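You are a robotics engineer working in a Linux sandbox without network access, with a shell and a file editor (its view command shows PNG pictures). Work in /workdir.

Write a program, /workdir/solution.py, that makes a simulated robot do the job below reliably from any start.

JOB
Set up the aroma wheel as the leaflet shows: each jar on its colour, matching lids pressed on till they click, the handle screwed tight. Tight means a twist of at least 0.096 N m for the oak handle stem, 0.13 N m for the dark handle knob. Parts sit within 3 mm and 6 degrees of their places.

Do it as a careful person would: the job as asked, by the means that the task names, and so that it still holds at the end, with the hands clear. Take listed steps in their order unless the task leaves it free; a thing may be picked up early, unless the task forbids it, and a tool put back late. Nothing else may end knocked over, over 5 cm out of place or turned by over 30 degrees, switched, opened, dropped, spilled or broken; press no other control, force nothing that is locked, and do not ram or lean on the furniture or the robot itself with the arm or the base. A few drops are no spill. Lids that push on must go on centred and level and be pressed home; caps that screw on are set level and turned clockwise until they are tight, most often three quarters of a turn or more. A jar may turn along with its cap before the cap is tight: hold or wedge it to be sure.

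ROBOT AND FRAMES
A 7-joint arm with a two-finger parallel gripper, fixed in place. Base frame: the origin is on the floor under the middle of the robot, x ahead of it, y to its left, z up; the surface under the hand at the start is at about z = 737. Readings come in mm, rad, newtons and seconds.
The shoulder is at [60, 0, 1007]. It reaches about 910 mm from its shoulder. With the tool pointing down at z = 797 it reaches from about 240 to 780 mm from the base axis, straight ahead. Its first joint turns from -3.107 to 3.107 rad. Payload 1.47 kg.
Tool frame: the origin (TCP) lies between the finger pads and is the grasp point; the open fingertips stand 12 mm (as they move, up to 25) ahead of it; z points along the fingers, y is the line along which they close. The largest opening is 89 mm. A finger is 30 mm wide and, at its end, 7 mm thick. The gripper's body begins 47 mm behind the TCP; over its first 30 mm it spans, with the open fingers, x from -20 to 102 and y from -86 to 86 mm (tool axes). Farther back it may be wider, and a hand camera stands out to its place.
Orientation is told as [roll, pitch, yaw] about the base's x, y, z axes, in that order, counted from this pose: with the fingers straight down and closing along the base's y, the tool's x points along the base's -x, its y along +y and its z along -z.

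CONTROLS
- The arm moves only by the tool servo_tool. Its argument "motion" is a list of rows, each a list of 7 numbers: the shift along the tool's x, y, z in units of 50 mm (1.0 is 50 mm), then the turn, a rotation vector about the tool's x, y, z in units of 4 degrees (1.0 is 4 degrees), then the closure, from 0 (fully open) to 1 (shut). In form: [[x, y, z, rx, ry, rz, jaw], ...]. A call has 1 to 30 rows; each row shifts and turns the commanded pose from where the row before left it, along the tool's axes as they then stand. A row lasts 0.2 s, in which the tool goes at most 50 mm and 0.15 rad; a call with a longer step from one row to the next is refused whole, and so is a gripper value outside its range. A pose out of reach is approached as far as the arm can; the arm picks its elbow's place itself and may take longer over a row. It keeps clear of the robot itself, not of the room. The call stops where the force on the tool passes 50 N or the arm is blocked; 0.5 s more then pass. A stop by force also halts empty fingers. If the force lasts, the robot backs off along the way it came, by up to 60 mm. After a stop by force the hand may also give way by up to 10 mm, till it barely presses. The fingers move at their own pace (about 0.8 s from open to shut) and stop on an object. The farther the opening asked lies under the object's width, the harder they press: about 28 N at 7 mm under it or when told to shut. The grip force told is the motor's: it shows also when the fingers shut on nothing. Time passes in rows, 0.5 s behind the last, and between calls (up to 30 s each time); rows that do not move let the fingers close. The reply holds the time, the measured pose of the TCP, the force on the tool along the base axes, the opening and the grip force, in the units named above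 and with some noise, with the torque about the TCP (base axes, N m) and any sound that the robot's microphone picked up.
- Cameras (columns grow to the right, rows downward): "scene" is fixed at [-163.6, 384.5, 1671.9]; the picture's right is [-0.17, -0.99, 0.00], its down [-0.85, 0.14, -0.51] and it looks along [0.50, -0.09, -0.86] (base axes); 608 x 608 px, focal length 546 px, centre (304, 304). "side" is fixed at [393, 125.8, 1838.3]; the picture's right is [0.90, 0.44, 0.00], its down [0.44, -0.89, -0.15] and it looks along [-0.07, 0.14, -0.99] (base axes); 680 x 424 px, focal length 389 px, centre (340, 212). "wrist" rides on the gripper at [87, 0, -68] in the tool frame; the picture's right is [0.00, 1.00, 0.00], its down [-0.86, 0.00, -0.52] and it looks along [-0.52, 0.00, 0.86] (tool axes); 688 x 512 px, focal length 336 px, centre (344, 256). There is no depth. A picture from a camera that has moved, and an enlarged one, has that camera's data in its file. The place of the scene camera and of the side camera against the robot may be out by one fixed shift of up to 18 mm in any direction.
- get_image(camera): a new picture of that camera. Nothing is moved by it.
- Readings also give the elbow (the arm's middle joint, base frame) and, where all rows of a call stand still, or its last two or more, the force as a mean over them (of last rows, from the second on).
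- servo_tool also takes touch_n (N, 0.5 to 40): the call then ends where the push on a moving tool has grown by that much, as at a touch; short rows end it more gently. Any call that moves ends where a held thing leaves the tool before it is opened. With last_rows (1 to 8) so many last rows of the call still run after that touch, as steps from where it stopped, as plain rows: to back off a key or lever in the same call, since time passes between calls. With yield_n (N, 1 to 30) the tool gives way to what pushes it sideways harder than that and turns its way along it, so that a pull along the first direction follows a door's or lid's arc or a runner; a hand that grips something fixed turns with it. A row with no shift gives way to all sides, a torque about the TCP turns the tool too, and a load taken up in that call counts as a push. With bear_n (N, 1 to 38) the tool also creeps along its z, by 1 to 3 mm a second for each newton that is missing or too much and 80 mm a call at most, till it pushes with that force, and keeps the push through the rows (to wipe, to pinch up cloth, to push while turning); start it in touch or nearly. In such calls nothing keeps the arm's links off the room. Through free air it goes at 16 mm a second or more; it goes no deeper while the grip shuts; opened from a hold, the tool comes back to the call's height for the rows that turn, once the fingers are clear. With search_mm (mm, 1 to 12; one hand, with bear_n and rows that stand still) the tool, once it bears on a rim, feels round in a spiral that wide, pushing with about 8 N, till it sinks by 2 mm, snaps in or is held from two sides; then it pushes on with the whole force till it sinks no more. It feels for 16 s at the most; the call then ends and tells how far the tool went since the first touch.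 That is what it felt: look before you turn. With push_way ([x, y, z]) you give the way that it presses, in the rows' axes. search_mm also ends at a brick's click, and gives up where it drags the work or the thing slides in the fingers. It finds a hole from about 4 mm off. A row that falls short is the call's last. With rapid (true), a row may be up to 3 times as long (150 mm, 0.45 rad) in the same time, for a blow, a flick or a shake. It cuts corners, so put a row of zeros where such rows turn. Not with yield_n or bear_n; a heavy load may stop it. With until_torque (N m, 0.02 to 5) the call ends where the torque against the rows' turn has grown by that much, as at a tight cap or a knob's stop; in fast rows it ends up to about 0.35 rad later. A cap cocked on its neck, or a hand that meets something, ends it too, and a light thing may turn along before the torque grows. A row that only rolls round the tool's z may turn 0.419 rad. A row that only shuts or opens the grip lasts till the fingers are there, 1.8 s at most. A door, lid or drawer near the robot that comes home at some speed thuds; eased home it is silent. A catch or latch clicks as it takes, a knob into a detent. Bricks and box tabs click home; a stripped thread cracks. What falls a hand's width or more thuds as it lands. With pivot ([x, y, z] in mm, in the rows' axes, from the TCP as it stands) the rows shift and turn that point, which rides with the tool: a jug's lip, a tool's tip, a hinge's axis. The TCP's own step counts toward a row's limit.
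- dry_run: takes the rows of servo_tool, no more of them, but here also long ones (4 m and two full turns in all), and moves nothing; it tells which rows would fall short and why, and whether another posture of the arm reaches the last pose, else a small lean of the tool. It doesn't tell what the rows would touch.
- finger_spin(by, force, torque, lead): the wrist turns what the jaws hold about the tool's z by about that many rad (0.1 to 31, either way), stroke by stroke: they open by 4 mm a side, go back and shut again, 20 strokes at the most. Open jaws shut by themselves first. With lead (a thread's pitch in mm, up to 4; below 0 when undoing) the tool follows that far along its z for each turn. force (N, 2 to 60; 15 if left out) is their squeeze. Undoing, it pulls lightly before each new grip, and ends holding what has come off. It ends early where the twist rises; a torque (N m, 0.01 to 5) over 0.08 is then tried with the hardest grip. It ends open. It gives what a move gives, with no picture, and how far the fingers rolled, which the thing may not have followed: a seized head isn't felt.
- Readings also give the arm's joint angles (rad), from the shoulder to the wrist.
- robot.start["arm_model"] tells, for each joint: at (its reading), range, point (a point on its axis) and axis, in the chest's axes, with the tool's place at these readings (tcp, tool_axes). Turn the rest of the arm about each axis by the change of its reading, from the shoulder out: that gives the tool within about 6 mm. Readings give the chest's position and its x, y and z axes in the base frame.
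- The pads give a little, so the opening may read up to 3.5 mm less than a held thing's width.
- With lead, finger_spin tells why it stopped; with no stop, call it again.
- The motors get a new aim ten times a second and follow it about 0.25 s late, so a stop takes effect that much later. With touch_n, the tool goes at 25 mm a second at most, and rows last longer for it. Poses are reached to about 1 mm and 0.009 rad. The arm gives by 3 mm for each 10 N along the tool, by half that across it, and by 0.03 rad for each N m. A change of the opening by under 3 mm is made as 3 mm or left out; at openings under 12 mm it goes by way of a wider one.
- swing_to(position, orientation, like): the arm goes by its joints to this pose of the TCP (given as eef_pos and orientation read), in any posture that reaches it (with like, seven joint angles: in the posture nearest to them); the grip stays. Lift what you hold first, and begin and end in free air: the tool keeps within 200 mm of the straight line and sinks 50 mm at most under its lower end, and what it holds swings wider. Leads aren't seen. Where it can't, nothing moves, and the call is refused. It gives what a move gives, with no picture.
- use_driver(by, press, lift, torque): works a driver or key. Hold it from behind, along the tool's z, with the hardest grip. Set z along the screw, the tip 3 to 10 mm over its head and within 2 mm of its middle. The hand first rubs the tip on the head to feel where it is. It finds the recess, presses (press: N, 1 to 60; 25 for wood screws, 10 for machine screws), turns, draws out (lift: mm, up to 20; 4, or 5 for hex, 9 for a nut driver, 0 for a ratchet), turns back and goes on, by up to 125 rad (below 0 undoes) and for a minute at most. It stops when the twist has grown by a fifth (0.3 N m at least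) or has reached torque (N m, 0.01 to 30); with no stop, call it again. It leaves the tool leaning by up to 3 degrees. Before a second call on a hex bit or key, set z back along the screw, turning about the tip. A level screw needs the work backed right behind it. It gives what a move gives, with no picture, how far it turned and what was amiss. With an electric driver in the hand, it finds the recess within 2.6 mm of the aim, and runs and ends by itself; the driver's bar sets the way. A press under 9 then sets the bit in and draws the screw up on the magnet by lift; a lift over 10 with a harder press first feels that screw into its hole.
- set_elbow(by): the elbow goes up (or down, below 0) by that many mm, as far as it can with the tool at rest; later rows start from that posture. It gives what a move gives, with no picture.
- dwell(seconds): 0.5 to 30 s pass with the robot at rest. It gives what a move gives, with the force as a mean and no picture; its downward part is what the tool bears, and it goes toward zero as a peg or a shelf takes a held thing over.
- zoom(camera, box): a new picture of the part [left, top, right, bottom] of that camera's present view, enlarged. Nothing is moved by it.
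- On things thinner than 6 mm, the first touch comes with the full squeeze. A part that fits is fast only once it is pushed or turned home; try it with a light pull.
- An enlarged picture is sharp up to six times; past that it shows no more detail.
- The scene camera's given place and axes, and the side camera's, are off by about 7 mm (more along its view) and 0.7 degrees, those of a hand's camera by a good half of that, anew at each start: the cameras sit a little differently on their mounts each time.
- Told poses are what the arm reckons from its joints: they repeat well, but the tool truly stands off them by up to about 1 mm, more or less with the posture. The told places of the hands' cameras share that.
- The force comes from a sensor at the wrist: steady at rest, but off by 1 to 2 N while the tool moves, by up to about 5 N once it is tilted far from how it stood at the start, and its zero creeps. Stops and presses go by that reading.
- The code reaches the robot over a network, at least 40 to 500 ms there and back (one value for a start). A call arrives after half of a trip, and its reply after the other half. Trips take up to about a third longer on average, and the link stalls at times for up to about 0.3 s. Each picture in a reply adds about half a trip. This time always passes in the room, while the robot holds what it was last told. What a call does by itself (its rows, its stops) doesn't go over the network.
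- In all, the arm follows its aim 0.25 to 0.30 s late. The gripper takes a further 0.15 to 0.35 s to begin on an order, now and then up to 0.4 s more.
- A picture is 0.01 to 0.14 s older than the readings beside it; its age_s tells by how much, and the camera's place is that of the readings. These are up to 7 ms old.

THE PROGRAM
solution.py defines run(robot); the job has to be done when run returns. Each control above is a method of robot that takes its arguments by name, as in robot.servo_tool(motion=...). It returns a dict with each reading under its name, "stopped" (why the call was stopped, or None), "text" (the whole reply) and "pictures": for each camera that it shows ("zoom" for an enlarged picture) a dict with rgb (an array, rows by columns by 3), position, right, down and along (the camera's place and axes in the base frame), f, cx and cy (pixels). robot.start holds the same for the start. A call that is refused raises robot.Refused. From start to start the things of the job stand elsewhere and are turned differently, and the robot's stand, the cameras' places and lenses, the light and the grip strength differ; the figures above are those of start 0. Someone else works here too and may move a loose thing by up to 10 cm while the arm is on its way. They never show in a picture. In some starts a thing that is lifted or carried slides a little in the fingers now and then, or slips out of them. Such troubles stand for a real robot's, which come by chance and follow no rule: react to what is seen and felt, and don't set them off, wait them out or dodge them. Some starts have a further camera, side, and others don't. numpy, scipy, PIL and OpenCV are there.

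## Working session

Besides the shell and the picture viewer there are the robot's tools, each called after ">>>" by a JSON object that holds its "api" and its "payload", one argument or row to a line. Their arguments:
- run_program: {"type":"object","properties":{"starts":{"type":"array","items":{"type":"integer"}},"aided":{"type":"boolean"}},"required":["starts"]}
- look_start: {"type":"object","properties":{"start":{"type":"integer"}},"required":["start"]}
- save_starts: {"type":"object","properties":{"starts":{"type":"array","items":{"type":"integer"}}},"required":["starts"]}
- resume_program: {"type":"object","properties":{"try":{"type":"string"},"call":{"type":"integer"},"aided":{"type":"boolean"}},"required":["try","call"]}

Start 0 reads:
clock: 0.0
eef_pos: [442.7, 205.2, 1043.0]
orientation: [0.0, 0.0, 0.0]
contact_force: [0.0, 0.0, 0.0]
torque: [0.0, 0.0, 0.0]
width: 88.7
finger_force: 0.0
joint angles: [0.899, -0.164, -0.374, 1.986, -0.061, 1.309, -2.597]
elbow: [75.1, -11.9, 1303.8]
chest position: [-0.1, 0.1, 1006.9]
chest axes: [[1.0, -0.0002, 0.0], [0.0002, 1.0, 0.0], [0.0, 0.0, 1.0]]
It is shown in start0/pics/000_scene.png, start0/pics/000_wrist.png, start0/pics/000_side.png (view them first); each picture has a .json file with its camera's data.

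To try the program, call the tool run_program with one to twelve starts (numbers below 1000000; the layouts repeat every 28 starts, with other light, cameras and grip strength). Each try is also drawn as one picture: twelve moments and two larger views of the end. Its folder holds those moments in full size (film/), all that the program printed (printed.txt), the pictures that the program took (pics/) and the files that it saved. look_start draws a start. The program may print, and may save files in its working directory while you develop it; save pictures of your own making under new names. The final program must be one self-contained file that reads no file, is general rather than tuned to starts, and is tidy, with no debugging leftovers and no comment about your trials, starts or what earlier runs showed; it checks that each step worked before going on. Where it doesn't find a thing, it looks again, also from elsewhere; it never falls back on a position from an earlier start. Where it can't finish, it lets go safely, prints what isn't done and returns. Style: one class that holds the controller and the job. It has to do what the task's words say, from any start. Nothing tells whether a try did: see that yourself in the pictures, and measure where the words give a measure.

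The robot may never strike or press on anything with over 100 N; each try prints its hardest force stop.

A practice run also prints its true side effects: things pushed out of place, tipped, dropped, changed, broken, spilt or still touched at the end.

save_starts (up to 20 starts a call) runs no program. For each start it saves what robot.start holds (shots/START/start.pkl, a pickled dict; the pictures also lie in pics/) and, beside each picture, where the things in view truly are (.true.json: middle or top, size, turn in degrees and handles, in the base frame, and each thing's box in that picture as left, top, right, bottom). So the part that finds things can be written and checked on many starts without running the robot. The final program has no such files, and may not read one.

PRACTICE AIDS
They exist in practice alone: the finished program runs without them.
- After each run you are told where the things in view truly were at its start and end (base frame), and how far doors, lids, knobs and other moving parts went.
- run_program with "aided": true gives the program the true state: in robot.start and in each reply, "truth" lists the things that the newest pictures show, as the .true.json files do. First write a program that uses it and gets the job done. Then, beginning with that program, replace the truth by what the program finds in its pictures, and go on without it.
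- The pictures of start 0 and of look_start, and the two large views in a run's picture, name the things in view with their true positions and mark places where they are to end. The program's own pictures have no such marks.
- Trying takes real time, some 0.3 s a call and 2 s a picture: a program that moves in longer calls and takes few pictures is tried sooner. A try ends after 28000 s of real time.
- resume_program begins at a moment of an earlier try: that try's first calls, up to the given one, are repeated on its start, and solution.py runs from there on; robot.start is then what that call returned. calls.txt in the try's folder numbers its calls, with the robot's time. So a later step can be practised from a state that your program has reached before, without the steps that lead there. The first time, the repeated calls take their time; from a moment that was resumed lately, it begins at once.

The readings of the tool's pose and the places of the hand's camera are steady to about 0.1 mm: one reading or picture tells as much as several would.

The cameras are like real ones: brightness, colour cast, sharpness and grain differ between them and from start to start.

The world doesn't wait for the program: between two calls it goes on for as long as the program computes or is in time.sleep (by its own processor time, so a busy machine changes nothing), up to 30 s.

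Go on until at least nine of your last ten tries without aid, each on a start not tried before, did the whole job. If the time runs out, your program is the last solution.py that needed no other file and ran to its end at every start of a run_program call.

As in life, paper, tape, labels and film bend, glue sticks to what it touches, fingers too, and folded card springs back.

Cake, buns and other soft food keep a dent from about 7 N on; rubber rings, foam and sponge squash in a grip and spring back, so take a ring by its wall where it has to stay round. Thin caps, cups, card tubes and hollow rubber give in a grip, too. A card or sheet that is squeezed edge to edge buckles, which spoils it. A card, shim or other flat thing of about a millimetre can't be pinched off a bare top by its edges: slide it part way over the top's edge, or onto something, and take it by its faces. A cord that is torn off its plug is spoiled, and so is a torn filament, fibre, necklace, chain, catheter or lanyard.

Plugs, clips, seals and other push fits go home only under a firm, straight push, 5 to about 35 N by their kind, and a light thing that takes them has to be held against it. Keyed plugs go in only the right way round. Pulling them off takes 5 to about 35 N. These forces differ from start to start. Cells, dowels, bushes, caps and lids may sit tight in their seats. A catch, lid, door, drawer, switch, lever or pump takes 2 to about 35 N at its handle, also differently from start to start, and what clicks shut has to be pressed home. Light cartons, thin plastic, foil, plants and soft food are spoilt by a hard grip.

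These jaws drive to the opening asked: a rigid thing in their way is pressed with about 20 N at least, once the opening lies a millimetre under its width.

```bash
cd /workdir; ls -laR . | head -50; cat start0/pics/*.json; nproc; free -g; python3 -V
```

```text
.:
total 16
drwxr-xr-x  4 agent agent 4096 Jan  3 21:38 .
drwxr-xr-x 22 root  root  4096 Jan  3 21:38 ..
drwxr-xr-x  2 agent agent 4096 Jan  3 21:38 pics
drwxr-xr-x  3 agent agent 4096 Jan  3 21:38 start0

./pics:
total 8
drwxr-xr-x 2 agent agent 4096 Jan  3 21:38 .
drwxr-xr-x 4 agent agent 4096 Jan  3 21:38 ..

./start0:
total 12
drwxr-xr-x 3 agent agent 4096 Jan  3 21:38 .
drwxr-xr-x 4 agent agent 4096 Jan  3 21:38 ..
drwxr-xr-x 2 agent agent 4096 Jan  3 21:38 pics

./start0/pics:
total 1544
drwxr-xr-x 2 agent agent   4096 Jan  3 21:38 .
drwxr-xr-x 3 agent agent   4096 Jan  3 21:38 ..
-rw-r--r-- 1 agent agent    198 Jan  1  1970 000_scene.json
-rw-r--r-- 1 agent agent 555240 Jan  1  1970 000_scene.png
-rw-r--r-- 1 agent agent    195 Jan  1  1970 000_side.json
-rw-r--r-- 1 agent agent 461815 Jan  1  1970 000_side.png
-rw-r--r-- 1 agent agent    191 Jan  1  1970 000_wrist.json
-rw-r--r-- 1 agent agent 537679 Jan  1  1970 000_wrist.png
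{"position": [-163.6, 384.5, 1671.9], "right": [-0.1677, -0.9858, 0.0], "down": [-0.8477, 0.1442, -0.5105], "along": [0.5033, -0.0856, -0.8599], "f": 546.5, "cx": 304.0, "cy": 304.0, "age_s": 0.102}{"position": [393.0, 125.8, 1838.3], "right": [0.8957, 0.4446, 0.0], "down": [0.4393, -0.8851, -0.1534], "along": [-0.0682, 0.1374, -0.9882], "f": 388.6, "cx": 340.0, "cy": 212.0, "age_s": 0.097}{"position": [355.8, 205.2, 1111.7], "right": [0.0004, 1.0, 0.0], "down": [0.8558, -0.0004, 0.5174], "along": [0.5174, -0.0002, -0.8558], "f": 336.1, "cx": 344.0, "cy": 256.0, "age_s": 0.121}2
               total        used        free      shared  buff/cache   available
Mem:               3           0           3           0           0           3
Swap:              0           0           0
Python 3.13.15
```

View /workdir/start0/pics/000_scene.png

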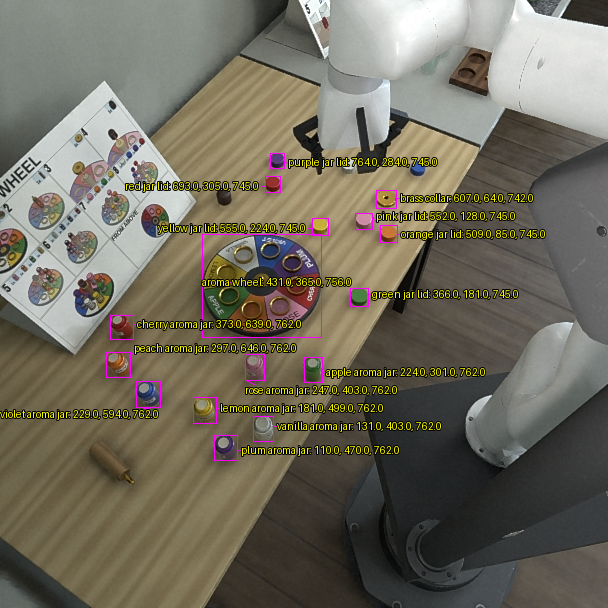

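View /workdir/start0/pics/000_wrist.png

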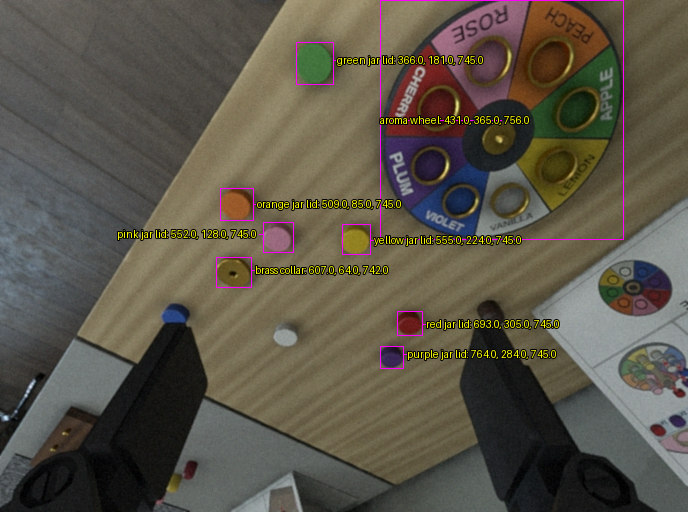

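View /workdir/start0/pics/000_side.png

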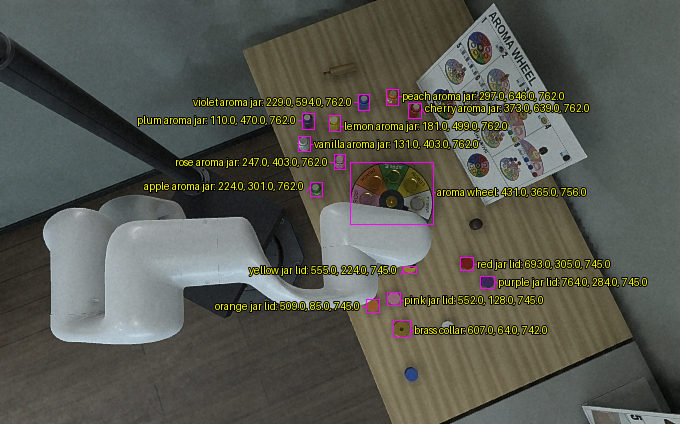

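>>> {"api": "save_starts", "payload": {
  "starts": [0,1,2,3,4,5,6,7,8,9,10,11,12,13]
}}

```text
shots/0: start.pkl, pics/000_scene.true.json, pics/000_wrist.true.json, pics/000_side.true.json
shots/1: start.pkl, pics/000_scene.true.json, pics/000_wrist.true.json, pics/000_side.true.json
shots/2: start.pkl, pics/000_scene.true.json, pics/000_wrist.true.json, pics/000_side.true.json
shots/3: start.pkl, pics/000_scene.true.json, pics/000_wrist.true.json, pics/000_side.true.json
shots/4: start.pkl, pics/000_scene.true.json, pics/000_wrist.true.json, pics/000_side.true.json
shots/5: start.pkl, pics/000_scene.true.json, pics/000_wrist.true.json, pics/000_side.true.json
shots/6: start.pkl, pics/000_scene.true.json, pics/000_wrist.true.json, pics/000_side.true.json
shots/7: start.pkl, pics/000_scene.true.json, pics/000_wrist.true.json, pics/000_side.true.json
shots/8: start.pkl, pics/000_scene.true.json, pics/000_wrist.true.json, pics/000_side.true.json
shots/9: start.pkl, pics/000_scene.true.json, pics/000_wrist.true.json, pics/000_side.true.json
shots/10: start.pkl, pics/000_scene.true.json, pics/000_wrist.true.json, pics/000_side.true.json
shots/11: start.pkl, pics/000_scene.true.json, pics/000_wrist.true.json, pics/000_side.true.json
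shots/12: start.pkl, pics/000_scene.true.json, pics/000_wrist.true.json, pics/000_side.true.json
shots/13: start.pkl, pics/000_scene.true.json, pics/000_wrist.true.json, pics/000_side.true.json
```

```bash
cd /workdir; ls -R shots | head -40; cat shots/0/pics/*scene.true.json; pip list 2>/dev/null
```

```text
shots:
0
1
10
11
12
13
2
3
4
5
6
7
8
9

shots/0:
pics
start.pkl

shots/0/pics:
000_scene.json
000_scene.png
000_scene.true.json
000_side.json
000_side.png
000_side.true.json
000_wrist.json
000_wrist.png
000_wrist.true.json

shots/1:
pics
start.pkl

shots/1/pics:
000_scene.json
000_scene.png
000_scene.true.json
000_side.json
{"time_s": 0.0, "things": [{"name": "aroma wheel", "centre": [431.0, 365.0, 756.0], "size": [236.0, 236.0, 37.0], "yaw": 135.0, "tilt": 0, "foot_top_z": [737.0, 774.0], "box": [202, 234, 321, 337]}, {"name": "lemon aroma jar", "centre": [181.0, 499.0, 762.0], "size": [32.0, 32.0, 50.0], "yaw": -86.0, "tilt": 0, "foot_top_z": [737.0, 787.0], "box": [193, 397, 216, 423]}, {"name": "apple aroma jar", "centre": [224.0, 301.0, 762.0], "size": [32.0, 32.0, 50.0], "yaw": 18.0, "tilt": 0, "foot_top_z": [737.0, 787.0], "box": [304, 357, 322, 382]}, {"name": "peach aroma jar", "centre": [297.0, 646.0, 762.0], "size": [32.0, 32.0, 50.0], "yaw": -41.0, "tilt": 0, "foot_top_z": [737.0, 787.0], "box": [106, 352, 130, 377]}, {"name": "rose aroma jar", "centre": [247.0, 403.0, 762.0], "size": [32.0, 32.0, 50.0], "yaw": -154.0, "tilt": 0, "foot_top_z": [737.0, 787.0], "box": [245, 354, 264, 380]}, {"name": "cherry aroma jar", "centre": [373.0, 639.0, 762.0], "size": [32.0, 32.0, 50.0], "yaw": -143.0, "tilt": 0, "foot_top_z": [737.0, 787.0], "box": [110, 315, 133, 339]}, {"name": "plum aroma jar", "centre": [110.0, 470.0, 762.0], "size": [32.0, 32.0, 50.0], "yaw":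 -163.0, "tilt": 0, "foot_top_z": [737.0, 787.0], "box": [214, 435, 237, 460]}, {"name": "violet aroma jar", "centre": [229.0, 594.0, 762.0], "size": [32.0, 32.0, 50.0], "yaw": -106.0, "tilt": 0, "foot_top_z": [737.0, 787.0], "box": [136, 381, 160, 407]}, {"name": "vanilla aroma jar", "centre": [131.0, 403.0, 762.0], "size": [32.0, 32.0, 50.0], "yaw": -17.0, "tilt": 0, "foot_top_z": [737.0, 787.0], "box": [253, 416, 273, 441]}, {"name": "brass collar", "centre": [607.0, 64.0, 742.0], "size": [44.0, 44.0, 9.0], "yaw": 146.0, "tilt": 0, "foot_top_z": [737.0, 746.0], "box": [376, 190, 396, 208]}, {"name": "yellow jar lid", "centre": [555.0, 224.0, 745.0], "size": [34.0, 34.0, 16.0], "yaw": 142.0, "tilt": 0, "foot_top_z": [737.0, 753.0], "box": [312, 218, 328, 235]}, {"name": "green jar lid", "centre": [366.0, 181.0, 745.0], "size": [34.0, 34.0, 16.0], "yaw": 69.0, "tilt": 0, "foot_top_z": [737.0, 753.0], "box": [350, 288, 368, 306]}, {"name": "orange jar lid", "centre": [509.0, 85.0, 745.0], "size": [34.0, 34.0, 16.0], "yaw": -52.0, "tilt": 0, "foot_top_z": [737.0, 753.0], "box": [380, 225, 397, 242]}, {"name": "pink jar lid", "centre": [552.0, 128.0, 745.0], "size": [34.0, 34.0, 16.0], "yaw": 112.0, "tilt": 0, "foot_top_z": [737.0, 753.0], "box": [355, 213, 372, 229]}, {"name": "red jar lid", "centre": [693.0, 305.0, 745.0], "size": [34.0, 34.0, 16.0], "yaw": 51.0, "tilt": 0, "foot_top_z": [737.0, 753.0], "box": [265, 176, 280, 192]}, {"name": "purple jar lid", "centre": [764.0, 284.0, 745.0], "size": [34.0, 34.0, 16.0], "yaw": 114.0, "tilt": 0, "foot_top_z": [737.0, 753.0], "box": [270, 153, 284, 168]}]}
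```

>>> {"api": "save_starts", "payload": {
  "starts": [14,15,16,17,18,19,20,21,22,23,24,25,26,27]
}}

```text
shots/14: start.pkl, pics/000_scene.true.json, pics/000_wrist.true.json, pics/000_side.true.json
shots/15: start.pkl, pics/000_scene.true.json, pics/000_wrist.true.json, pics/000_side.true.json
shots/16: start.pkl, pics/000_scene.true.json, pics/000_wrist.true.json, pics/000_side.true.json
shots/17: start.pkl, pics/000_scene.true.json, pics/000_wrist.true.json, pics/000_side.true.json
shots/18: start.pkl, pics/000_scene.true.json, pics/000_wrist.true.json, pics/000_side.true.json
shots/19: start.pkl, pics/000_scene.true.json, pics/000_wrist.true.json, pics/000_side.true.json
shots/20: start.pkl, pics/000_scene.true.json, pics/000_wrist.true.json, pics/000_side.true.json
shots/21: start.pkl, pics/000_scene.true.json, pics/000_wrist.true.json, pics/000_side.true.json
shots/22: start.pkl, pics/000_scene.true.json, pics/000_wrist.true.json, pics/000_side.true.json
shots/23: start.pkl, pics/000_scene.true.json, pics/000_wrist.true.json, pics/000_side.true.json
shots/24: start.pkl, pics/000_scene.true.json, pics/000_wrist.true.json, pics/000_side.true.json
shots/25: start.pkl, pics/000_scene.true.json, pics/000_wrist.true.json, pics/000_side.true.json
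shots/26: start.pkl, pics/000_scene.true.json, pics/000_wrist.true.json, pics/000_side.true.json
shots/27: start.pkl, pics/000_scene.true.json, pics/000_wrist.true.json, pics/000_side.true.json
```

```bash
cd /workdir; cat > /tmp/a.py <<'E'
import pickle,json,glob,numpy as np
s=pickle.load(open('shots/0/start.pkl','rb'))
for k,v in s.items():
    if k!='pictures': print(k,v)
for k,v in s['pictures'].items(): print(k,{a:b for a,b in v.items() if a!='rgb'})
import cv2,scipy; print(cv2.__version__,scipy.__version__,np.__version__)
E
python3 /tmp/a.py
```

```text
stopped None
text clock: 0.0
eef_pos: [442.7, 205.2, 1043.0]
orientation: [0.0, 0.0, 0.0]
contact_force: [0.0, 0.0, 0.0]
torque: [0.0, 0.0, 0.0]
width: 88.7
finger_force: 0.0
joint angles: [0.899, -0.164, -0.374, 1.986, -0.061, 1.309, -2.597]
elbow: [75.1, -11.9, 1303.8]
chest position: [-0.1, 0.1, 1006.9]
chest axes: [[1.0, -0.0002, 0.0], [0.0002, 1.0, 0.0], [0.0, 0.0, 1.0]]
clock 0.0
eef_pos [442.7, 205.2, 1043.0]
orientation [0.0, 0.0, 0.0]
contact_force [0.0, 0.0, 0.0]
torque [0.0, 0.0, 0.0]
width 88.7
finger_force 0.0
joint angles [0.899, -0.164, -0.374, 1.986, -0.061, 1.309, -2.597]
elbow [75.1, -11.9, 1303.8]
chest position [-0.1, 0.1, 1006.9]
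chest axes [[1.0, -0.0002, 0.0], [0.0002, 1.0, 0.0], [0.0, 0.0, 1.0]]
arm_model {'at': [0.89832, -0.16389, -0.37402, 1.98636, -0.06161, 1.309, -2.59705], 'range': [[-3.05433, 3.05433], [-2.02458, 2.05949], [-3.05433, 3.05433], [-0.05236, 3.15905], [-3.05433, 3.05433], [-1.65806, 3.10669], [-3.05433, 3.05433]], 'point': [[60.0, 0.0, 0.0], [60.0, 0.0, 0.0], [30.2, -37.4, 289.1], [75.2, -11.6, 297.0], [377.7, 166.2, 282.9], [377.7, 166.2, 282.9], [442.7, 205.5, 185.9]], 'axis': [[0.0, 0.0, 1.0], [-0.7823, 0.6229, 0.0], [-0.1017, -0.1277, 0.9866], [-0.5038, 0.8618, 0.0596], [0.8259, 0.5007, -0.2594], [-0.5184, 0.8551, 0.0001], [-0.0005, -0.0002, -1.0]], 'slides': [False, False, False, False, False, False, False], 'tcp': [442.6, 205.5, 36.1], 'tool_axes': [[-1.0, -0.0005, 0.0005], [-0.0005, 1.0, -0.0002], [-0.0005, -0.0002, -1.0]]}
scene {'position': array([-163.6,  384.5, 1671.9]), 'right': array([-0.1677, -0.9858,  0.    ]), 'down': array([-0.8477,  0.1442, -0.5105]), 'along': array([ 0.5033, -0.0856, -0.8599]), 'f': 546.5, 'cx': 304.0, 'cy': 304.0, 'age_s': 0.102}
wrist {'position': array([ 355.8,  205.2, 1111.7]), 'right': array([4.e-04, 1.e+00, 0.e+00]), 'down': array([ 8.558e-01, -4.000e-04,  5.174e-01]), 'along': array([ 5.174e-01, -2.000e-04, -8.558e-01]), 'f': 336.1, 'cx': 344.0, 'cy': 256.0, 'age_s': 0.121}
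side {'position': array([ 393. ,  125.8, 1838.3]), 'right': array([0.8957, 0.4446, 0.    ]), 'down': array([ 0.4393, -0.8851, -0.1534]), 'along': array([-0.0682,  0.1374, -0.9882]), 'f': 388.6, 'cx': 340.0, 'cy': 212.0, 'age_s': 0.097}
4.12.0 1.16.1 2.3.5
```

```bash
cd /workdir; mkdir -p dev; cat > dev/sheet.py <<'E'
import pickle,json,glob,numpy as np,cv2
for g in range(0,28,6):
    ims=[]
    for i in range(g,min(g+6,28)):
        s=pickle.load(open(f'shots/{i}/start.pkl','rb'))
        im=s['pictures']['scene']['rgb'][...,::-1].copy()
        print(i,im.shape,s['eef_pos'],s['orientation'],s['chest position'],list(s['pictures']),[ (p['rgb'].shape,p['f']) for p in s['pictures'].values()],s['pictures']['scene']['position'])
        im=cv2.resize(im,(608,608))
        cv2.putText(im,str(i),(10,30),0,1,(0,0,255),2)
        ims.append(im)
    while len(ims)<6: ims.append(ims[0]*0)
    cv2.imwrite(f'dev/sheet{g}.jpg',np.vstack([np.hstack(ims[:3]),np.hstack(ims[3:])]),[1,92])
E
python3 dev/sheet.py
```

```text
0 (608, 608, 3) [442.7, 205.2, 1043.0] [0.0, 0.0, 0.0] [-0.1, 0.1, 1006.9] ['scene', 'wrist', 'side'] [((608, 608, 3), 546.5), ((512, 688, 3), 336.1), ((424, 680, 3), 388.6)] [-163.6  384.5 1671.9]
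1 (608, 608, 3) [444.3, 296.3, 1020.5] [0.0, 0.0, 0.0] [-0.0, 0.1, 1007.0] ['scene', 'wrist', 'side'] [((608, 608, 3), 835.2), ((512, 688, 3), 336.1), ((424, 680, 3), 389.8)] [ 649.6 -901.  1971.1]
2 (608, 608, 3) [115.7, 503.5, 1075.6] [-0.002, 0.002, 0.0] [-0.0, -0.0, 1006.9] ['scene', 'wrist', 'side'] [((608, 608, 3), 547.2), ((512, 688, 3), 336.1), ((424, 680, 3), 582.5)] [ 595.3 -228.7 1617.8]
3 (608, 608, 3) [299.0, 278.3, 1013.2] [-0.001, 0.0, 0.0] [0.1, -0.1, 1007.0] ['scene', 'wrist', 'side'] [((608, 608, 3), 621.4), ((512, 688, 3), 336.1), ((424, 680, 3), 582.5)] [ 771.  -388.4 1357.5]
4 (608, 608, 3) [373.8, 117.1, 1050.8] [0.002, 0.001, 0.0] [0.1, 0.1, 1006.9] ['scene', 'wrist', 'side'] [((608, 608, 3), 609.9), ((512, 688, 3), 336.1), ((424, 680, 3), 541.8)] [ 894.6  -51.2 1659.8]
5 (608, 608, 3) [72.7, 503.9, 1053.5] [0.0, 0.0, 0.0] [0.3, -0.2, 1007.1] ['scene', 'wrist', 'side'] [((608, 608, 3), 835.2), ((512, 688, 3), 336.1), ((424, 680, 3), 428.0)] [ 560.6 -650.4 1650.5]
6 (608, 608, 3) [391.2, 247.6, 1054.8] [0.001, 0.0, -0.001] [-0.1, 0.1, 1006.9] ['scene', 'wrist', 'side'] [((608, 608, 3), 541.2), ((512, 688, 3), 336.1), ((424, 680, 3), 532.7)] [-175.7  530.2 1617. ]
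7 (608, 608, 3) [466.2, -14.2, 1086.2] [0.0, -0.002, 0.0] [-0.1, -0.0, 1007.0] ['scene', 'wrist', 'side'] [((608, 608, 3), 835.2), ((512, 688, 3), 336.1), ((424, 680, 3), 582.5)] [ 113.3 -979.8 1624.1]
8 (608, 608, 3) [331.9, 409.1, 1040.5] [0.0, 0.0, 0.0] [0.0, 0.0, 1006.9] ['scene', 'wrist', 'side'] [((608, 608, 3), 601.3), ((512, 688, 3), 336.1), ((424, 680, 3), 582.5)] [ 716.8 -441.  1422.8]
9 (608, 608, 3) [259.7, 350.1, 1084.7] [0.0, 0.0, 0.0] [0.1, 0.1, 1007.0] ['scene', 'wrist', 'side'] [((608, 608, 3), 588.4), ((512, 688, 3), 336.1), ((424, 680, 3), 407.3)] [ 616.8 -261.3 1635.8]
10 (608, 608, 3) [401.4, 41.7, 1051.9] [0.0, 0.0, -0.002] [-0.1, 0.0, 1007.2] ['scene', 'wrist', 'side'] [((608, 608, 3), 579.6), ((512, 688, 3), 336.1), ((424, 680, 3), 438.5)] [ 336.9 -573.7 1369.5]
11 (608, 608, 3) [380.8, 91.6, 1091.5] [0.0, 0.0, 0.0] [-0.1, -0.0, 1007.0] ['scene', 'wrist', 'side'] [((608, 608, 3), 835.2), ((512, 688, 3), 336.1), ((424, 680, 3), 372.0)] [  703.9 -1030.7  2017.2]
12 (608, 608, 3) [388.6, 281.4, 973.0] [0.002, 0.004, -0.002] [-0.0, -0.1, 1006.9] ['scene', 'wrist', 'side'] [((608, 608, 3), 835.2), ((512, 688, 3), 336.1), ((424, 680, 3), 343.8)] [  342.9 -1108.3  1849.4]
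13 (608, 608, 3) [216.3, 440.1, 1042.7] [0.0, 0.0, 0.0] [-0.1, -0.1, 1006.9] ['scene', 'wrist', 'side'] [((608, 608, 3), 597.2), ((512, 688, 3), 336.1), ((424, 680, 3), 550.3)] [ 249.1 -329.7 1506.7]
14 (608, 608, 3) [447.8, 13.4, 1039.8] [0.0, 0.0, 0.0] [-0.1, 0.1, 1007.1] ['scene', 'wrist', 'side'] [((608, 608, 3), 645.9), ((512, 688, 3), 336.1), ((424, 680, 3), 551.7)] [ 766.  -606.5 1427.6]
15 (608, 608, 3) [233.4, 389.8, 990.8] [-0.003, 0.0, 0.002] [0.1, 0.1, 1007.1] ['scene', 'wrist', 'side'] [((608, 608, 3), 548.9), ((512, 688, 3), 336.1), ((424, 680, 3), 554.9)] [ 651.5 -365.5 1532.4]
16 (608, 608, 3) [452.4, -98.1, 981.5] [0.0, 0.0, 0.002] [-0.1, -0.0, 1007.0] ['scene', 'wrist', 'side'] [((608, 608, 3), 675.8), ((512, 688, 3), 336.1), ((424, 680, 3), 578.9)] [ 808.1 -719.4 1552.9]
17 (608, 608, 3) [318.6, 388.8, 992.4] [0.0, 0.0, 0.0] [-0.1, -0.0, 1007.1] ['scene', 'wrist', 'side'] [((608, 608, 3), 472.4), ((512, 688, 3), 336.1), ((424, 680, 3), 555.0)] [ 242.8 -392.9 1435.4]
18 (608, 608, 3) [105.8, 389.1, 997.9] [0.002, 0.0, 0.0] [-0.1, -0.1, 1007.0] ['scene', 'wrist', 'side'] [((608, 608, 3), 628.4), ((512, 688, 3), 336.1), ((424, 680, 3), 475.2)] [ 700.1 -262.6 1452.5]
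19 (608, 608, 3) [425.5, 322.5, 1048.4] [0.0, 0.0, 0.0] [0.1, 0.0, 1007.1] ['scene', 'wrist', 'side'] [((608, 608, 3), 604.2), ((512, 688, 3), 336.1), ((424, 680, 3), 582.5)] [ 634.3 -418.9 1419.4]
20 (608, 608, 3) [384.6, 370.5, 1069.0] [0.0, 0.0, 0.0] [0.1, -0.1, 1007.1] ['scene', 'wrist', 'side'] [((608, 608, 3), 634.7), ((512, 688, 3), 336.1), ((424, 680, 3), 582.5)] [ 766.8 -226.1 1609.9]
21 (608, 608, 3) [103.6, 419.4, 1090.6] [0.0, -0.002, -0.002] [-0.2, -0.2, 1007.1] ['scene', 'wrist', 'side'] [((608, 608, 3), 571.4), ((512, 688, 3), 336.1), ((424, 680, 3), 456.0)] [ 728.4 -241.  1573.6]
22 (608, 608, 3) [454.5, 87.6, 1028.8] [0.0, 0.0, 0.0] [-0.1, 0.0, 1006.9] ['scene', 'wrist', 'side'] [((608, 608, 3), 640.7), ((512, 688, 3), 336.1), ((424, 680, 3), 478.3)] [-248.7  331.  1624.8]
23 (608, 608, 3) [456.5, 77.8, 992.1] [0.002, 0.001, -0.002] [0.2, -0.1, 1007.1] ['scene', 'wrist', 'side'] [((608, 608, 3), 609.4), ((512, 688, 3), 336.1), ((424, 680, 3), 517.3)] [ -78.4  371.7 1599.2]
24 (608, 608, 3) [474.6, 201.3, 991.2] [0.0, 0.0, -0.002] [-0.1, 0.1, 1007.0] ['scene', 'wrist', 'side'] [((608, 608, 3), 631.9), ((512, 688, 3), 336.1), ((424, 680, 3), 582.5)] [ 658.5 -396.1 1619.4]
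25 (608, 608, 3) [360.1, -337.5, 996.7] [0.0, 0.0, 0.0] [0.1, -0.1, 1006.8] ['scene', 'wrist', 'side'] [((608, 608, 3), 593.6), ((512, 688, 3), 336.1), ((424, 680, 3), 501.0)] [ 816.2 -518.4 1479.4]
26 (608, 608, 3) [432.4, -42.0, 1033.8] [-0.002, -0.002, -0.002] [-0.1, 0.0, 1006.9] ['scene', 'wrist', 'side'] [((608, 608, 3), 835.2), ((512, 688, 3), 336.1), ((424, 680, 3), 448.2)] [ 297.5 -740.1 2264. ]
27 (608, 608, 3) [398.8, 234.7, 1059.0] [0.0, 0.0, 0.002] [0.1, 0.0, 1007.0] ['scene', 'wrist', 'side'] [((608, 608, 3), 535.7), ((512, 688, 3), 336.1), ((424, 680, 3), 502.1)] [-220.2  443.3 1543. ]
```

View /workdir/dev/sheet0.jpg

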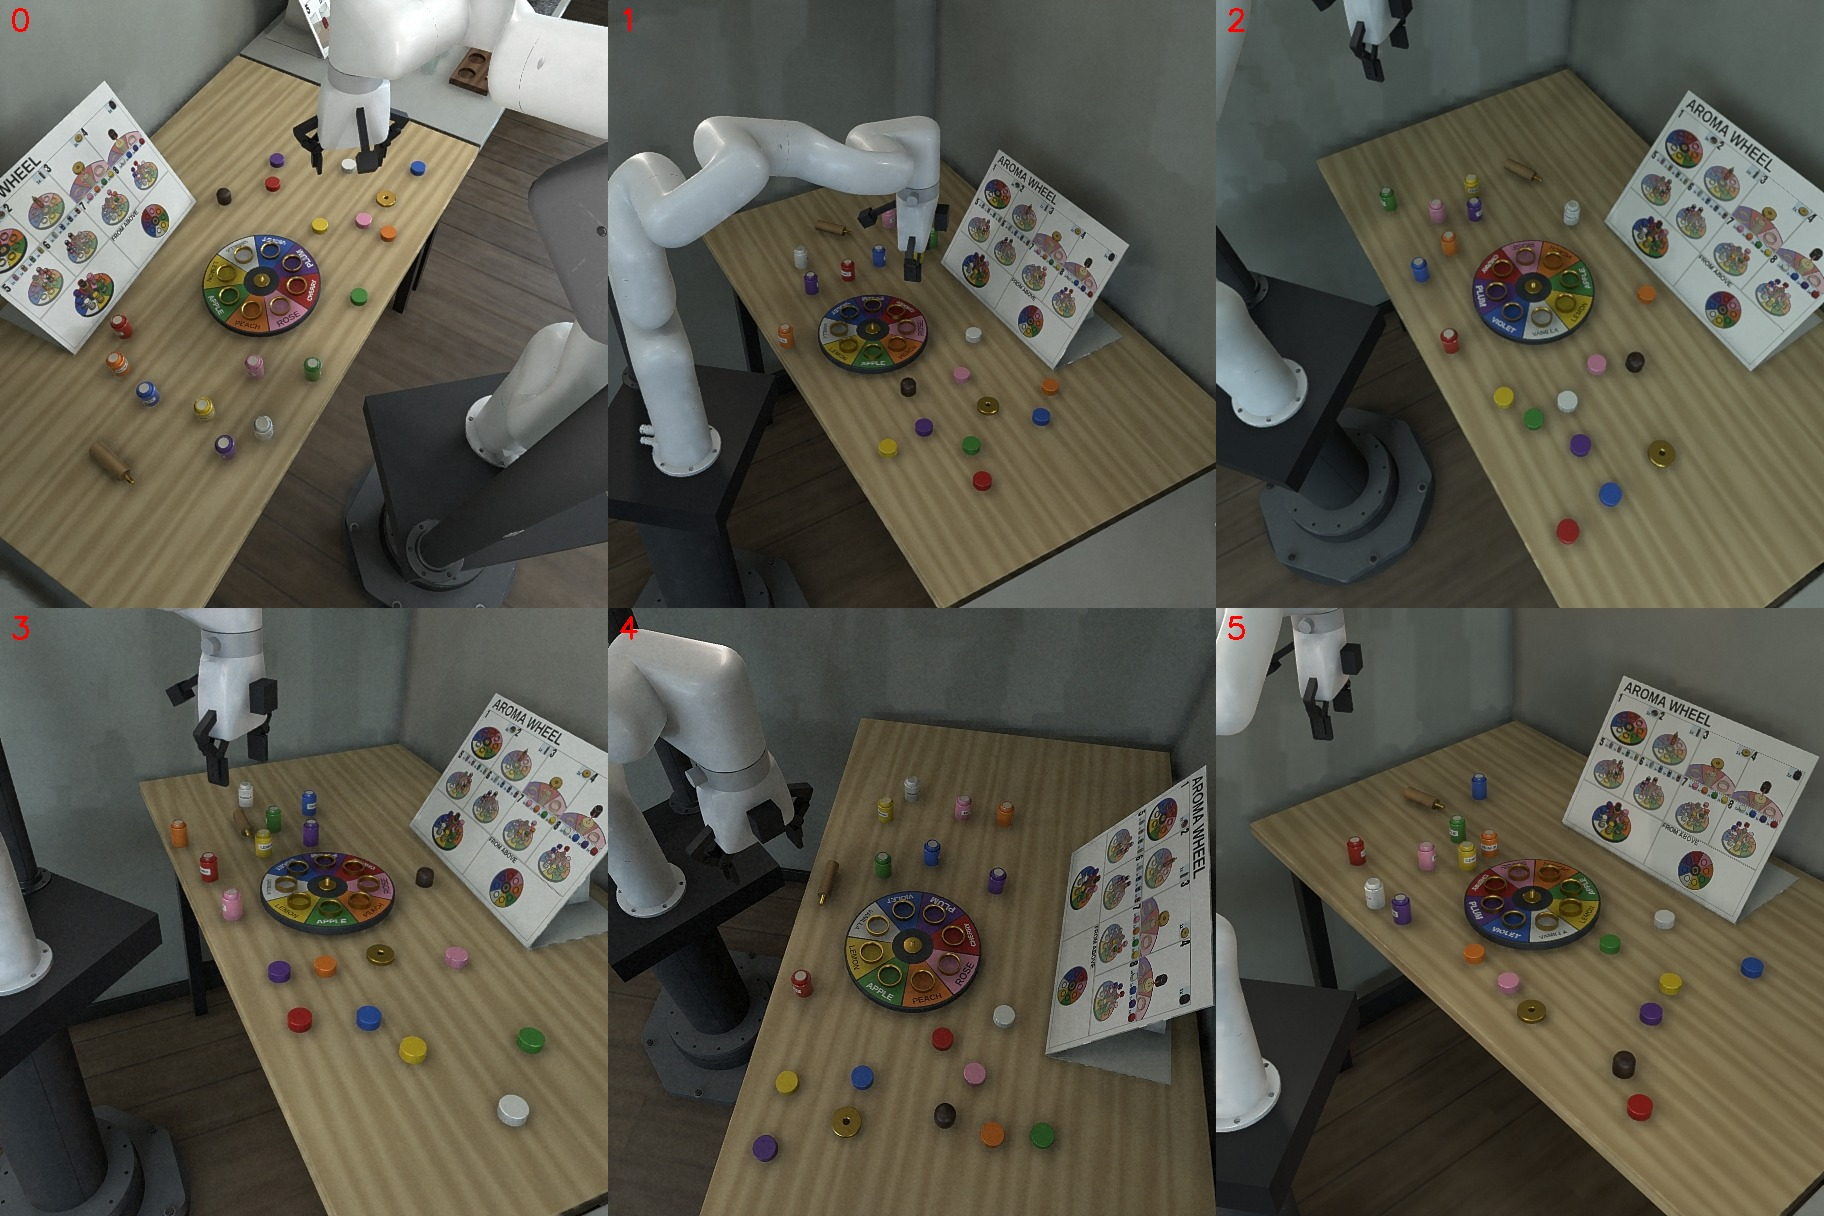

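```bash
cd /workdir; cat > dev/stats.py <<'E'
import pickle,json,glob,numpy as np,cv2
def truth(i):
    T={}
    for f in glob.glob(f'/workdir/shots/{i}/pics/*.true.json'):
        for t in json.load(open(f))['things']: T[t['name']]=t
    return T
if __name__=='__main__':
  names=set()
  for i in range(28):
    T=truth(i); names|=set(T)
    s=pickle.load(open(f'shots/{i}/start.pkl','rb'))
    w=T['aroma wheel']
    P=np.array([t['centre'][:2] for n,t in T.items() if n!='aroma wheel' and 'leaf' not in n])
    D=np.linalg.norm(P[:,None]-P,axis=2)+np.eye(len(P))*999
    r=np.linalg.norm(P-[60,0],axis=1)
    st=T.get('oak handle stem')
    print(i,len(T),w['centre'],w['size'],w['yaw'],'r_w %.0f'%np.hypot(w['centre'][0]-60,w['centre'][1]),'r %.0f-%.0f'%(r.min(),r.max()),'mind %.0f'%D.min(),'dw %.0f-%.0f'%(np.linalg.norm(P-w['centre'][:2],axis=1).min(),np.linalg.norm(P-w['centre'][:2],axis=1).max()), st and (st['centre'],st['size'],st['yaw'],st['tilt']))
  print(names)
  for n,t in truth(3).items(): print(t)
E
python3 dev/stats.py
cat > solution.py <<'E'
import numpy as np, cv2
def run(robot):
    for t in robot.start.get('truth',[]): print(t)
    r=robot.zoom(camera='scene',box=[340,60,608,328])
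    r=robot.zoom(camera='scene',box=[370,70,500,200])
    r=robot.zoom(camera='scene',box=[470,120,600,250])
    r=robot.zoom(camera='scene',box=[345,130,475,260])
    r=robot.zoom(camera='scene',box=[435,170,565,300])
    r=robot.zoom(camera='scene',box=[160,150,260,250])
    r=robot.zoom(camera='scene',box=[240,220,390,370])
    r=robot.zoom(camera='scene',box=[280,370,440,530])
    print(r['text'])
E
```

```text
0 16 [431.0, 365.0, 756.0] [236.0, 236.0, 37.0] 135.0 r_w 520 r 343-759 mind 61 dw 188-349 None
1 16 [335.0, 366.0, 761.0] [236.0, 236.0, 37.0] -55.0 r_w 458 r 325-804 mind 66 dw 184-443 None
2 16 [431.0, 341.0, 757.0] [236.0, 236.0, 37.0] 52.0 r_w 504 r 320-705 mind 64 dw 193-441 None
3 16 [377.0, 416.0, 753.0] [236.0, 236.0, 37.0] -36.0 r_w 523 r 350-751 mind 70 dw 173-429 None
4 16 [478.0, 287.0, 767.0] [236.0, 236.0, 37.0] -49.0 r_w 507 r 372-811 mind 72 dw 171-391 None
5 16 [400.0, 468.0, 758.0] [236.0, 236.0, 37.0] 51.0 r_w 578 r 417-831 mind 55 dw 162-457 None
6 16 [423.0, 442.0, 760.0] [236.0, 236.0, 37.0] -45.0 r_w 572 r 399-820 mind 63 dw 185-407 None
7 16 [524.0, 86.0, 756.0] [236.0, 236.0, 37.0] -84.0 r_w 472 r 291-670 mind 79 dw 167-426 None
8 16 [438.0, 284.0, 763.0] [236.0, 236.0, 37.0] -50.0 r_w 473 r 329-802 mind 62 dw 171-402 None
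9 16 [497.0, 326.0, 756.0] [236.0, 236.0, 37.0] -44.0 r_w 545 r 377-826 mind 59 dw 169-464 None
10 16 [610.0, 231.0, 763.0] [236.0, 236.0, 37.0] -93.0 r_w 597 r 344-789 mind 69 dw 172-383 None
11 16 [476.0, 359.0, 768.0] [236.0, 236.0, 37.0] -47.0 r_w 549 r 373-831 mind 73 dw 165-467 None
12 16 [403.0, 346.0, 749.0] [236.0, 236.0, 37.0] 126.0 r_w 487 r 470-810 mind 67 dw 182-450 None
13 16 [419.0, 391.0, 766.0] [236.0, 236.0, 37.0] -42.0 r_w 531 r 366-769 mind 63 dw 173-454 None
14 16 [537.0, 197.0, 767.0] [236.0, 236.0, 37.0] -70.0 r_w 516 r 307-727 mind 71 dw 197-473 None
15 16 [486.0, 265.0, 767.0] [236.0, 236.0, 37.0] -47.0 r_w 502 r 330-827 mind 70 dw 184-391 None
16 16 [623.0, -47.0, 752.0] [236.0, 236.0, 37.0] 87.0 r_w 565 r 386-746 mind 62 dw 193-414 None
17 16 [466.0, 411.0, 754.0] [236.0, 236.0, 37.0] -51.0 r_w 578 r 447-830 mind 64 dw 160-473 None
18 16 [333.0, 377.0, 757.0] [236.0, 236.0, 37.0] -49.0 r_w 465 r 377-813 mind 73 dw 191-474 None
19 16 [397.0, 360.0, 755.0] [236.0, 236.0, 37.0] -47.0 r_w 493 r 444-751 mind 61 dw 189-438 None
20 16 [418.0, 242.0, 759.0] [236.0, 236.0, 37.0] 27.0 r_w 432 r 371-825 mind 62 dw 216-456 None
21 16 [417.0, 399.0, 759.0] [236.0, 236.0, 37.0] 132.0 r_w 535 r 375-772 mind 72 dw 165-483 None
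22 16 [399.0, 421.0, 752.0] [236.0, 236.0, 37.0] -37.0 r_w 541 r 357-791 mind 65 dw 166-433 None
23 16 [497.0, 340.0, 766.0] [236.0, 236.0, 37.0] -42.0 r_w 554 r 388-822 mind 64 dw 167-365 None
24 16 [419.0, 224.0, 764.0] [236.0, 236.0, 37.0] -45.0 r_w 423 r 358-780 mind 70 dw 182-476 None
25 16 [464.0, 92.0, 755.0] [236.0, 236.0, 37.0] -91.0 r_w 414 r 244-737 mind 73 dw 165-426 None
26 16 [436.0, 342.0, 761.0] [236.0, 236.0, 37.0] -43.0 r_w 508 r 327-673 mind 70 dw 162-471 None
27 16 [473.0, 420.0, 755.0] [236.0, 236.0, 37.0] -137.0 r_w 589 r 415-804 mind 62 dw 170-447 None
{'red jar lid', 'lemon aroma jar', 'apple aroma jar', 'pink jar lid', 'cherry aroma jar', 'rose aroma jar', 'vanilla aroma jar', 'green jar lid', 'peach aroma jar', 'purple jar lid', 'brass collar', 'yellow jar lid', 'plum aroma jar', 'violet aroma jar', 'orange jar lid', 'aroma wheel'}
{'name': 'aroma wheel', 'centre': [377.0, 416.0, 753.0], 'size': [236.0, 236.0, 37.0], 'yaw': -36.0, 'tilt': 0, 'foot_top_z': [734.0, 771.0], 'box': [260, 244, 395, 327]}
{'name': 'lemon aroma jar', 'centre': [206.0, 478.0, 759.0], 'size': [32.0, 32.0, 50.0], 'yaw': 59.0, 'tilt': 0, 'foot_top_z': [734.0, 784.0], 'box': [255, 221, 272, 250]}
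{'name': 'apple aroma jar', 'centre': [171.0, 570.0, 759.0], 'size': [32.0, 32.0, 50.0], 'yaw': -91.0, 'tilt': 0, 'foot_top_z': [734.0, 784.0], 'box': [266, 198, 282, 225]}
{'name': 'peach aroma jar', 'centre': [43.0, 425.0, 759.0], 'size': [32.0, 32.0, 50.0], 'yaw': 176.0, 'tilt': 0, 'foot_top_z': [734.0, 784.0], 'box': [170, 211, 189, 240]}
{'name': 'rose aroma jar', 'centre': [269.0, 281.0, 759.0], 'size': [32.0, 32.0, 50.0], 'yaw': -66.0, 'tilt': 0, 'foot_top_z': [734.0, 784.0], 'box': [222, 280, 242, 313]}
{'name': 'cherry aroma jar', 'centre': [168.0, 355.0, 759.0], 'size': [32.0, 32.0, 50.0], 'yaw': -22.0, 'tilt': 0, 'foot_top_z': [734.0, 784.0], 'box': [200, 244, 219, 275]}
{'name': 'plum aroma jar', 'centre': [264.0, 559.0, 759.0], 'size': [32.0, 32.0, 50.0], 'yaw': -119.0, 'tilt': 0, 'foot_top_z': [734.0, 784.0], 'box': [303, 211, 319, 239]}
{'name': 'violet aroma jar', 'centre': [198.0, 671.0, 759.0], 'size': [32.0, 32.0, 50.0], 'yaw': 80.0, 'tilt': 0, 'foot_top_z': [734.0, 784.0], 'box': [302, 182, 317, 208]}
{'name': 'vanilla aroma jar', 'centre': [59.0, 635.0, 759.0], 'size': [32.0, 32.0, 50.0], 'yaw': 28.0, 'tilt': 0, 'foot_top_z': [734.0, 784.0], 'box': [238, 174, 254, 200]}
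{'name': 'brass collar', 'centre': [527.0, 308.0, 739.0], 'size': [44.0, 44.0, 9.0], 'yaw': -81.0, 'tilt': 0, 'foot_top_z': [734.0, 743.0], 'box': [366, 336, 395, 358]}
{'name': 'yellow jar lid', 'centre': [641.0, 152.0, 742.0], 'size': [34.0, 34.0, 16.0], 'yaw': -60.0, 'tilt': 0, 'foot_top_z': [734.0, 750.0], 'box': [399, 428, 427, 456]}
{'name': 'green jar lid', 'centre': [770.0, 245.0, 742.0], 'size': [34.0, 34.0, 16.0], 'yaw': 32.0, 'tilt': 0, 'foot_top_z': [734.0, 750.0], 'box': [516, 419, 545, 446]}
{'name': 'orange jar lid', 'centre': [467.0, 238.0, 742.0], 'size': [34.0, 34.0, 16.0], 'yaw': 14.0, 'tilt': 0, 'foot_top_z': [734.0, 750.0], 'box': [314, 348, 337, 370]}
{'name': 'pink jar lid', 'centre': [631.0, 358.0, 742.0], 'size': [34.0, 34.0, 16.0], 'yaw': -108.0, 'tilt': 0, 'foot_top_z': [734.0, 750.0], 'box': [445, 339, 468, 361]}
{'name': 'red jar lid', 'centre': [488.0, 124.0, 742.0], 'size': [34.0, 34.0, 16.0], 'yaw': 115.0, 'tilt': 0, 'foot_top_z': [734.0, 750.0], 'box': [287, 399, 312, 425]}
{'name': 'purple jar lid', 'centre': [413.0, 193.0, 742.0], 'size': [34.0, 34.0, 16.0], 'yaw': 18.0, 'tilt': 0, 'foot_top_z': [734.0, 750.0], 'box': [268, 353, 291, 375]}
```

>>> {"api": "run_program", "payload": {
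  "starts": [5],
  "aided": true
}}

```text
start 5: the program ran to its end; ended at 4 s after 8 calls; force stops 0; side effects: none; picture: runs/003_start5/film.png
truly, at the start (base frame, mm): aroma wheel middle [400.0, 468.0, 758.0], turned 51.0 degrees; lemon aroma jar middle [265.0, 568.0, 765.0], turned 56.0 degrees; apple aroma jar middle [228.0, 651.0, 765.0], turned -51.0 degrees; peach aroma jar middle [297.0, 613.0, 765.0], turned 9.0 degrees; rose aroma jar middle [192.0, 556.0, 765.0], turned 113.0 degrees; cherry aroma jar middle [60.0, 549.0, 765.0], turned 115.0 degrees; plum aroma jar middle [188.0, 397.0, 765.0], turned -73.0 degrees; violet aroma jar middle [238.0, 812.0, 765.0], turned -153.0 degrees; vanilla aroma jar middle [130.0, 432.0, 765.0], turned -59.0 degrees; brass collar middle [437.0, 215.0, 744.0], turned 38.0 degrees; yellow jar lid middle [641.0, 304.0, 748.0], turned 116.0 degrees; green jar lid middle [542.0, 382.0, 748.0], turned 179.0 degrees; orange jar lid middle [328.0, 323.0, 748.0], turned -138.0 degrees; pink jar lid middle [393.0, 265.0, 748.0], turned -154.0 degrees; red jar lid middle [606.0, 60.0, 748.0], turned 108.0 degrees; purple jar lid middle [614.0, 235.0, 748.0], turned -87.0 degrees
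truly, at the end (base frame, mm): aroma wheel middle [400.0, 468.0, 758.0], turned 51.0 degrees; lemon aroma jar middle [265.0, 568.0, 765.0], turned 56.0 degrees; apple aroma jar middle [228.0, 651.0, 765.0], turned -51.0 degrees; peach aroma jar middle [297.0, 613.0, 765.0], turned 9.0 degrees; rose aroma jar middle [192.0, 556.0, 765.0], turned 113.0 degrees; cherry aroma jar middle [60.0, 549.0, 765.0], turned 115.0 degrees; plum aroma jar middle [188.0, 397.0, 765.0], turned -73.0 degrees; violet aroma jar middle [238.0, 812.0, 765.0], turned -153.0 degrees; vanilla aroma jar middle [130.0, 432.0, 765.0], turned -59.0 degrees; brass collar middle [437.0, 215.0, 744.0], turned 38.0 degrees; yellow jar lid middle [641.0, 304.0, 748.0], turned 116.0 degrees; green jar lid middle [542.0, 382.0, 748.0], turned 179.0 degrees; orange jar lid middle [328.0, 323.0, 748.0], turned -138.0 degrees; pink jar lid middle [393.0, 265.0, 748.0], turned -154.0 degrees; red jar lid middle [606.0, 60.0, 748.0], turned 108.0 degrees; purple jar lid middle [614.0, 235.0, 748.0], turned -87.0 degrees
{'name': 'aroma wheel', 'centre': [400.0, 468.0, 758.0], 'size': [236.0, 236.0, 37.0], 'yaw': 51.0, 'tilt': 0, 'foot_top_z': [740.0, 777.0]}
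{'name': 'lemon aroma jar', 'centre': [265.0, 568.0, 765.0], 'size': [32.0, 32.0, 50.0], 'yaw': 56.0, 'tilt': 0, 'foot_top_z': [740.0, 790.0]}
{'name': 'apple aroma jar', 'centre': [228.0, 651.0, 765.0], 'size': [32.0, 32.0, 50.0], 'yaw': -51.0, 'tilt': 0, 'foot_top_z': [740.0, 790.0]}
{'name': 'peach aroma jar', 'centre': [297.0, 613.0, 765.0], 'size': [32.0, 32.0, 50.0], 'yaw': 9.0, 'tilt': 0, 'foot_top_z': [740.0, 790.0]}
{'name': 'rose aroma jar', 'centre': [192.0, 556.0, 765.0], 'size': [32.0, 32.0, 50.0], 'yaw': 113.0, 'tilt': 0, 'foot_top_z': [740.0, 790.0]}
{'name': 'cherry aroma jar', 'centre': [60.0, 549.0, 765.0], 'size': [32.0, 32.0, 50.0], 'yaw': 115.0, 'tilt': 0, 'foot_top_z': [740.0, 790.0]}
{'name': 'plum aroma jar', 'centre': [188.0, 397.0, 765.0], 'size': [32.0, 32.0, 50.0], 'yaw': -73.0, 'tilt': 0, 'foot_top_z': [740.0, 790.0]}
{'name': 'violet aroma jar', 'centre': [238.0, 812.0, 765.0], 'size': [32.0, 32.0, 50.0], 'yaw': -153.0, 'tilt': 0, 'foot_top_z': [740.0, 790.0]}
{'name': 'vanilla aroma jar', 'centre': [130.0, 432.0, 765.0], 'size': [32.0, 32.0, 50.0], 'yaw': -59.0, 'tilt': 0, 'foot_top_z': [740.0, 790.0]}
{'name': 'brass collar', 'centre': [437.0, 215.0, 744.0], 'size': [44.0, 44.0, 9.0], 'yaw': 38.0, 'tilt': 0, 'foot_top_z': [740.0, 749.0]}
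{'name': 'yellow jar lid', 'centre': [641.0, 304.0, 748.0], 'size': [34.0, 34.0, 16.0], 'yaw': 116.0, 'tilt': 0, 'foot_top_z': [740.0, 756.0]}
{'name': 'green jar lid', 'centre': [542.0, 382.0, 748.0], 'size': [34.0, 34.0, 16.0], 'yaw': 179.0, 'tilt': 0, 'foot_top_z': [740.0, 756.0]}
{'name': 'orange jar lid', 'centre': [328.0, 323.0, 748.0], 'size': [34.0, 34.0, 16.0], 'yaw': -138.0, 'tilt': 0, 'foot_top_z': [740.0, 756.0]}
{'name': 'pink jar lid', 'centre': [393.0, 265.0, 748.0], 'size': [34.0, 34.0, 16.0], 'yaw': -154.0, 'tilt': 0, 'foot_top_z': [740.0, 756.0]}
{'name': 'red jar lid', 'centre': [606.0, 60.0, 748.0], 'size': [34.0, 34.0, 16.0], 'yaw': 108.0, 'tilt': 0, 'foot_top_z': [740.0, 756.0]}
{'name': 'purple jar lid', 'centre': [614.0, 235.0, 748.0], 'size': [34.0, 34.0, 16.0], 'yaw': -87.0, 'tilt': 0, 'foot_top_z': [740.0, 756.0]}
3.80 times; it has an f, cx and cy of its own
```

```bash
cd /workdir; ls -R runs/003_start5; cat runs/003_start5/calls.txt; cat runs/003_start5/pics/001*json; python3 -c "
import cv2,glob
for f in sorted(glob.glob('runs/003_start5/pics/*.png')): print(f,cv2.imread(f).shape)"
```

```text
runs/003_start5:
calls.txt
film
film.png
pics
printed.txt
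solution.py

runs/003_start5/film:
00_0s.png
01_0s.png
02_0s.png
03_0s.png
04_0s.png
05_0s.png
06_4s.png
07_4s.png
08_4s.png
09_4s.png
10_4s.png
11_4s.png

runs/003_start5/pics:
000_scene.json
000_scene.png
000_side.json
000_side.png
000_wrist.json
000_wrist.png
001_zoom.json
001_zoom.png
002_zoom.json
002_zoom.png
003_zoom.json
003_zoom.png
004_zoom.json
004_zoom.png
005_zoom.json
005_zoom.png
006_zoom.json
006_zoom.png
007_zoom.json
007_zoom.png
008_zoom.json
008_zoom.png
1 0.2 s zoom
2 0.8 s zoom
3 1.3 s zoom
4 1.8 s zoom
5 2.6 s zoom
6 3.1 s zoom
7 3.6 s zoom
8 4.1 s zoom
{"position": [560.6, -650.4, 1650.5], "right": [0.9873, 0.1587, 0.0], "down": [0.1013, -0.6304, -0.7696], "along": [-0.1221, 0.7599, -0.6385], "f": 1894.9, "cx": -81.7, "cy": 553.6, "age_s": 0.025}runs/003_start5/pics/000_scene.png (608, 608, 3)
runs/003_start5/pics/000_side.png (424, 680, 3)
runs/003_start5/pics/000_wrist.png (512, 688, 3)
runs/003_start5/pics/001_zoom.png (608, 608, 3)
runs/003_start5/pics/002_zoom.png (608, 608, 3)
runs/003_start5/pics/003_zoom.png (608, 608, 3)
runs/003_start5/pics/004_zoom.png (608, 608, 3)
runs/003_start5/pics/005_zoom.png (608, 608, 3)
runs/003_start5/pics/006_zoom.png (608, 608, 3)
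runs/003_start5/pics/007_zoom.png (608, 608, 3)
runs/003_start5/pics/008_zoom.png (608, 608, 3)
```

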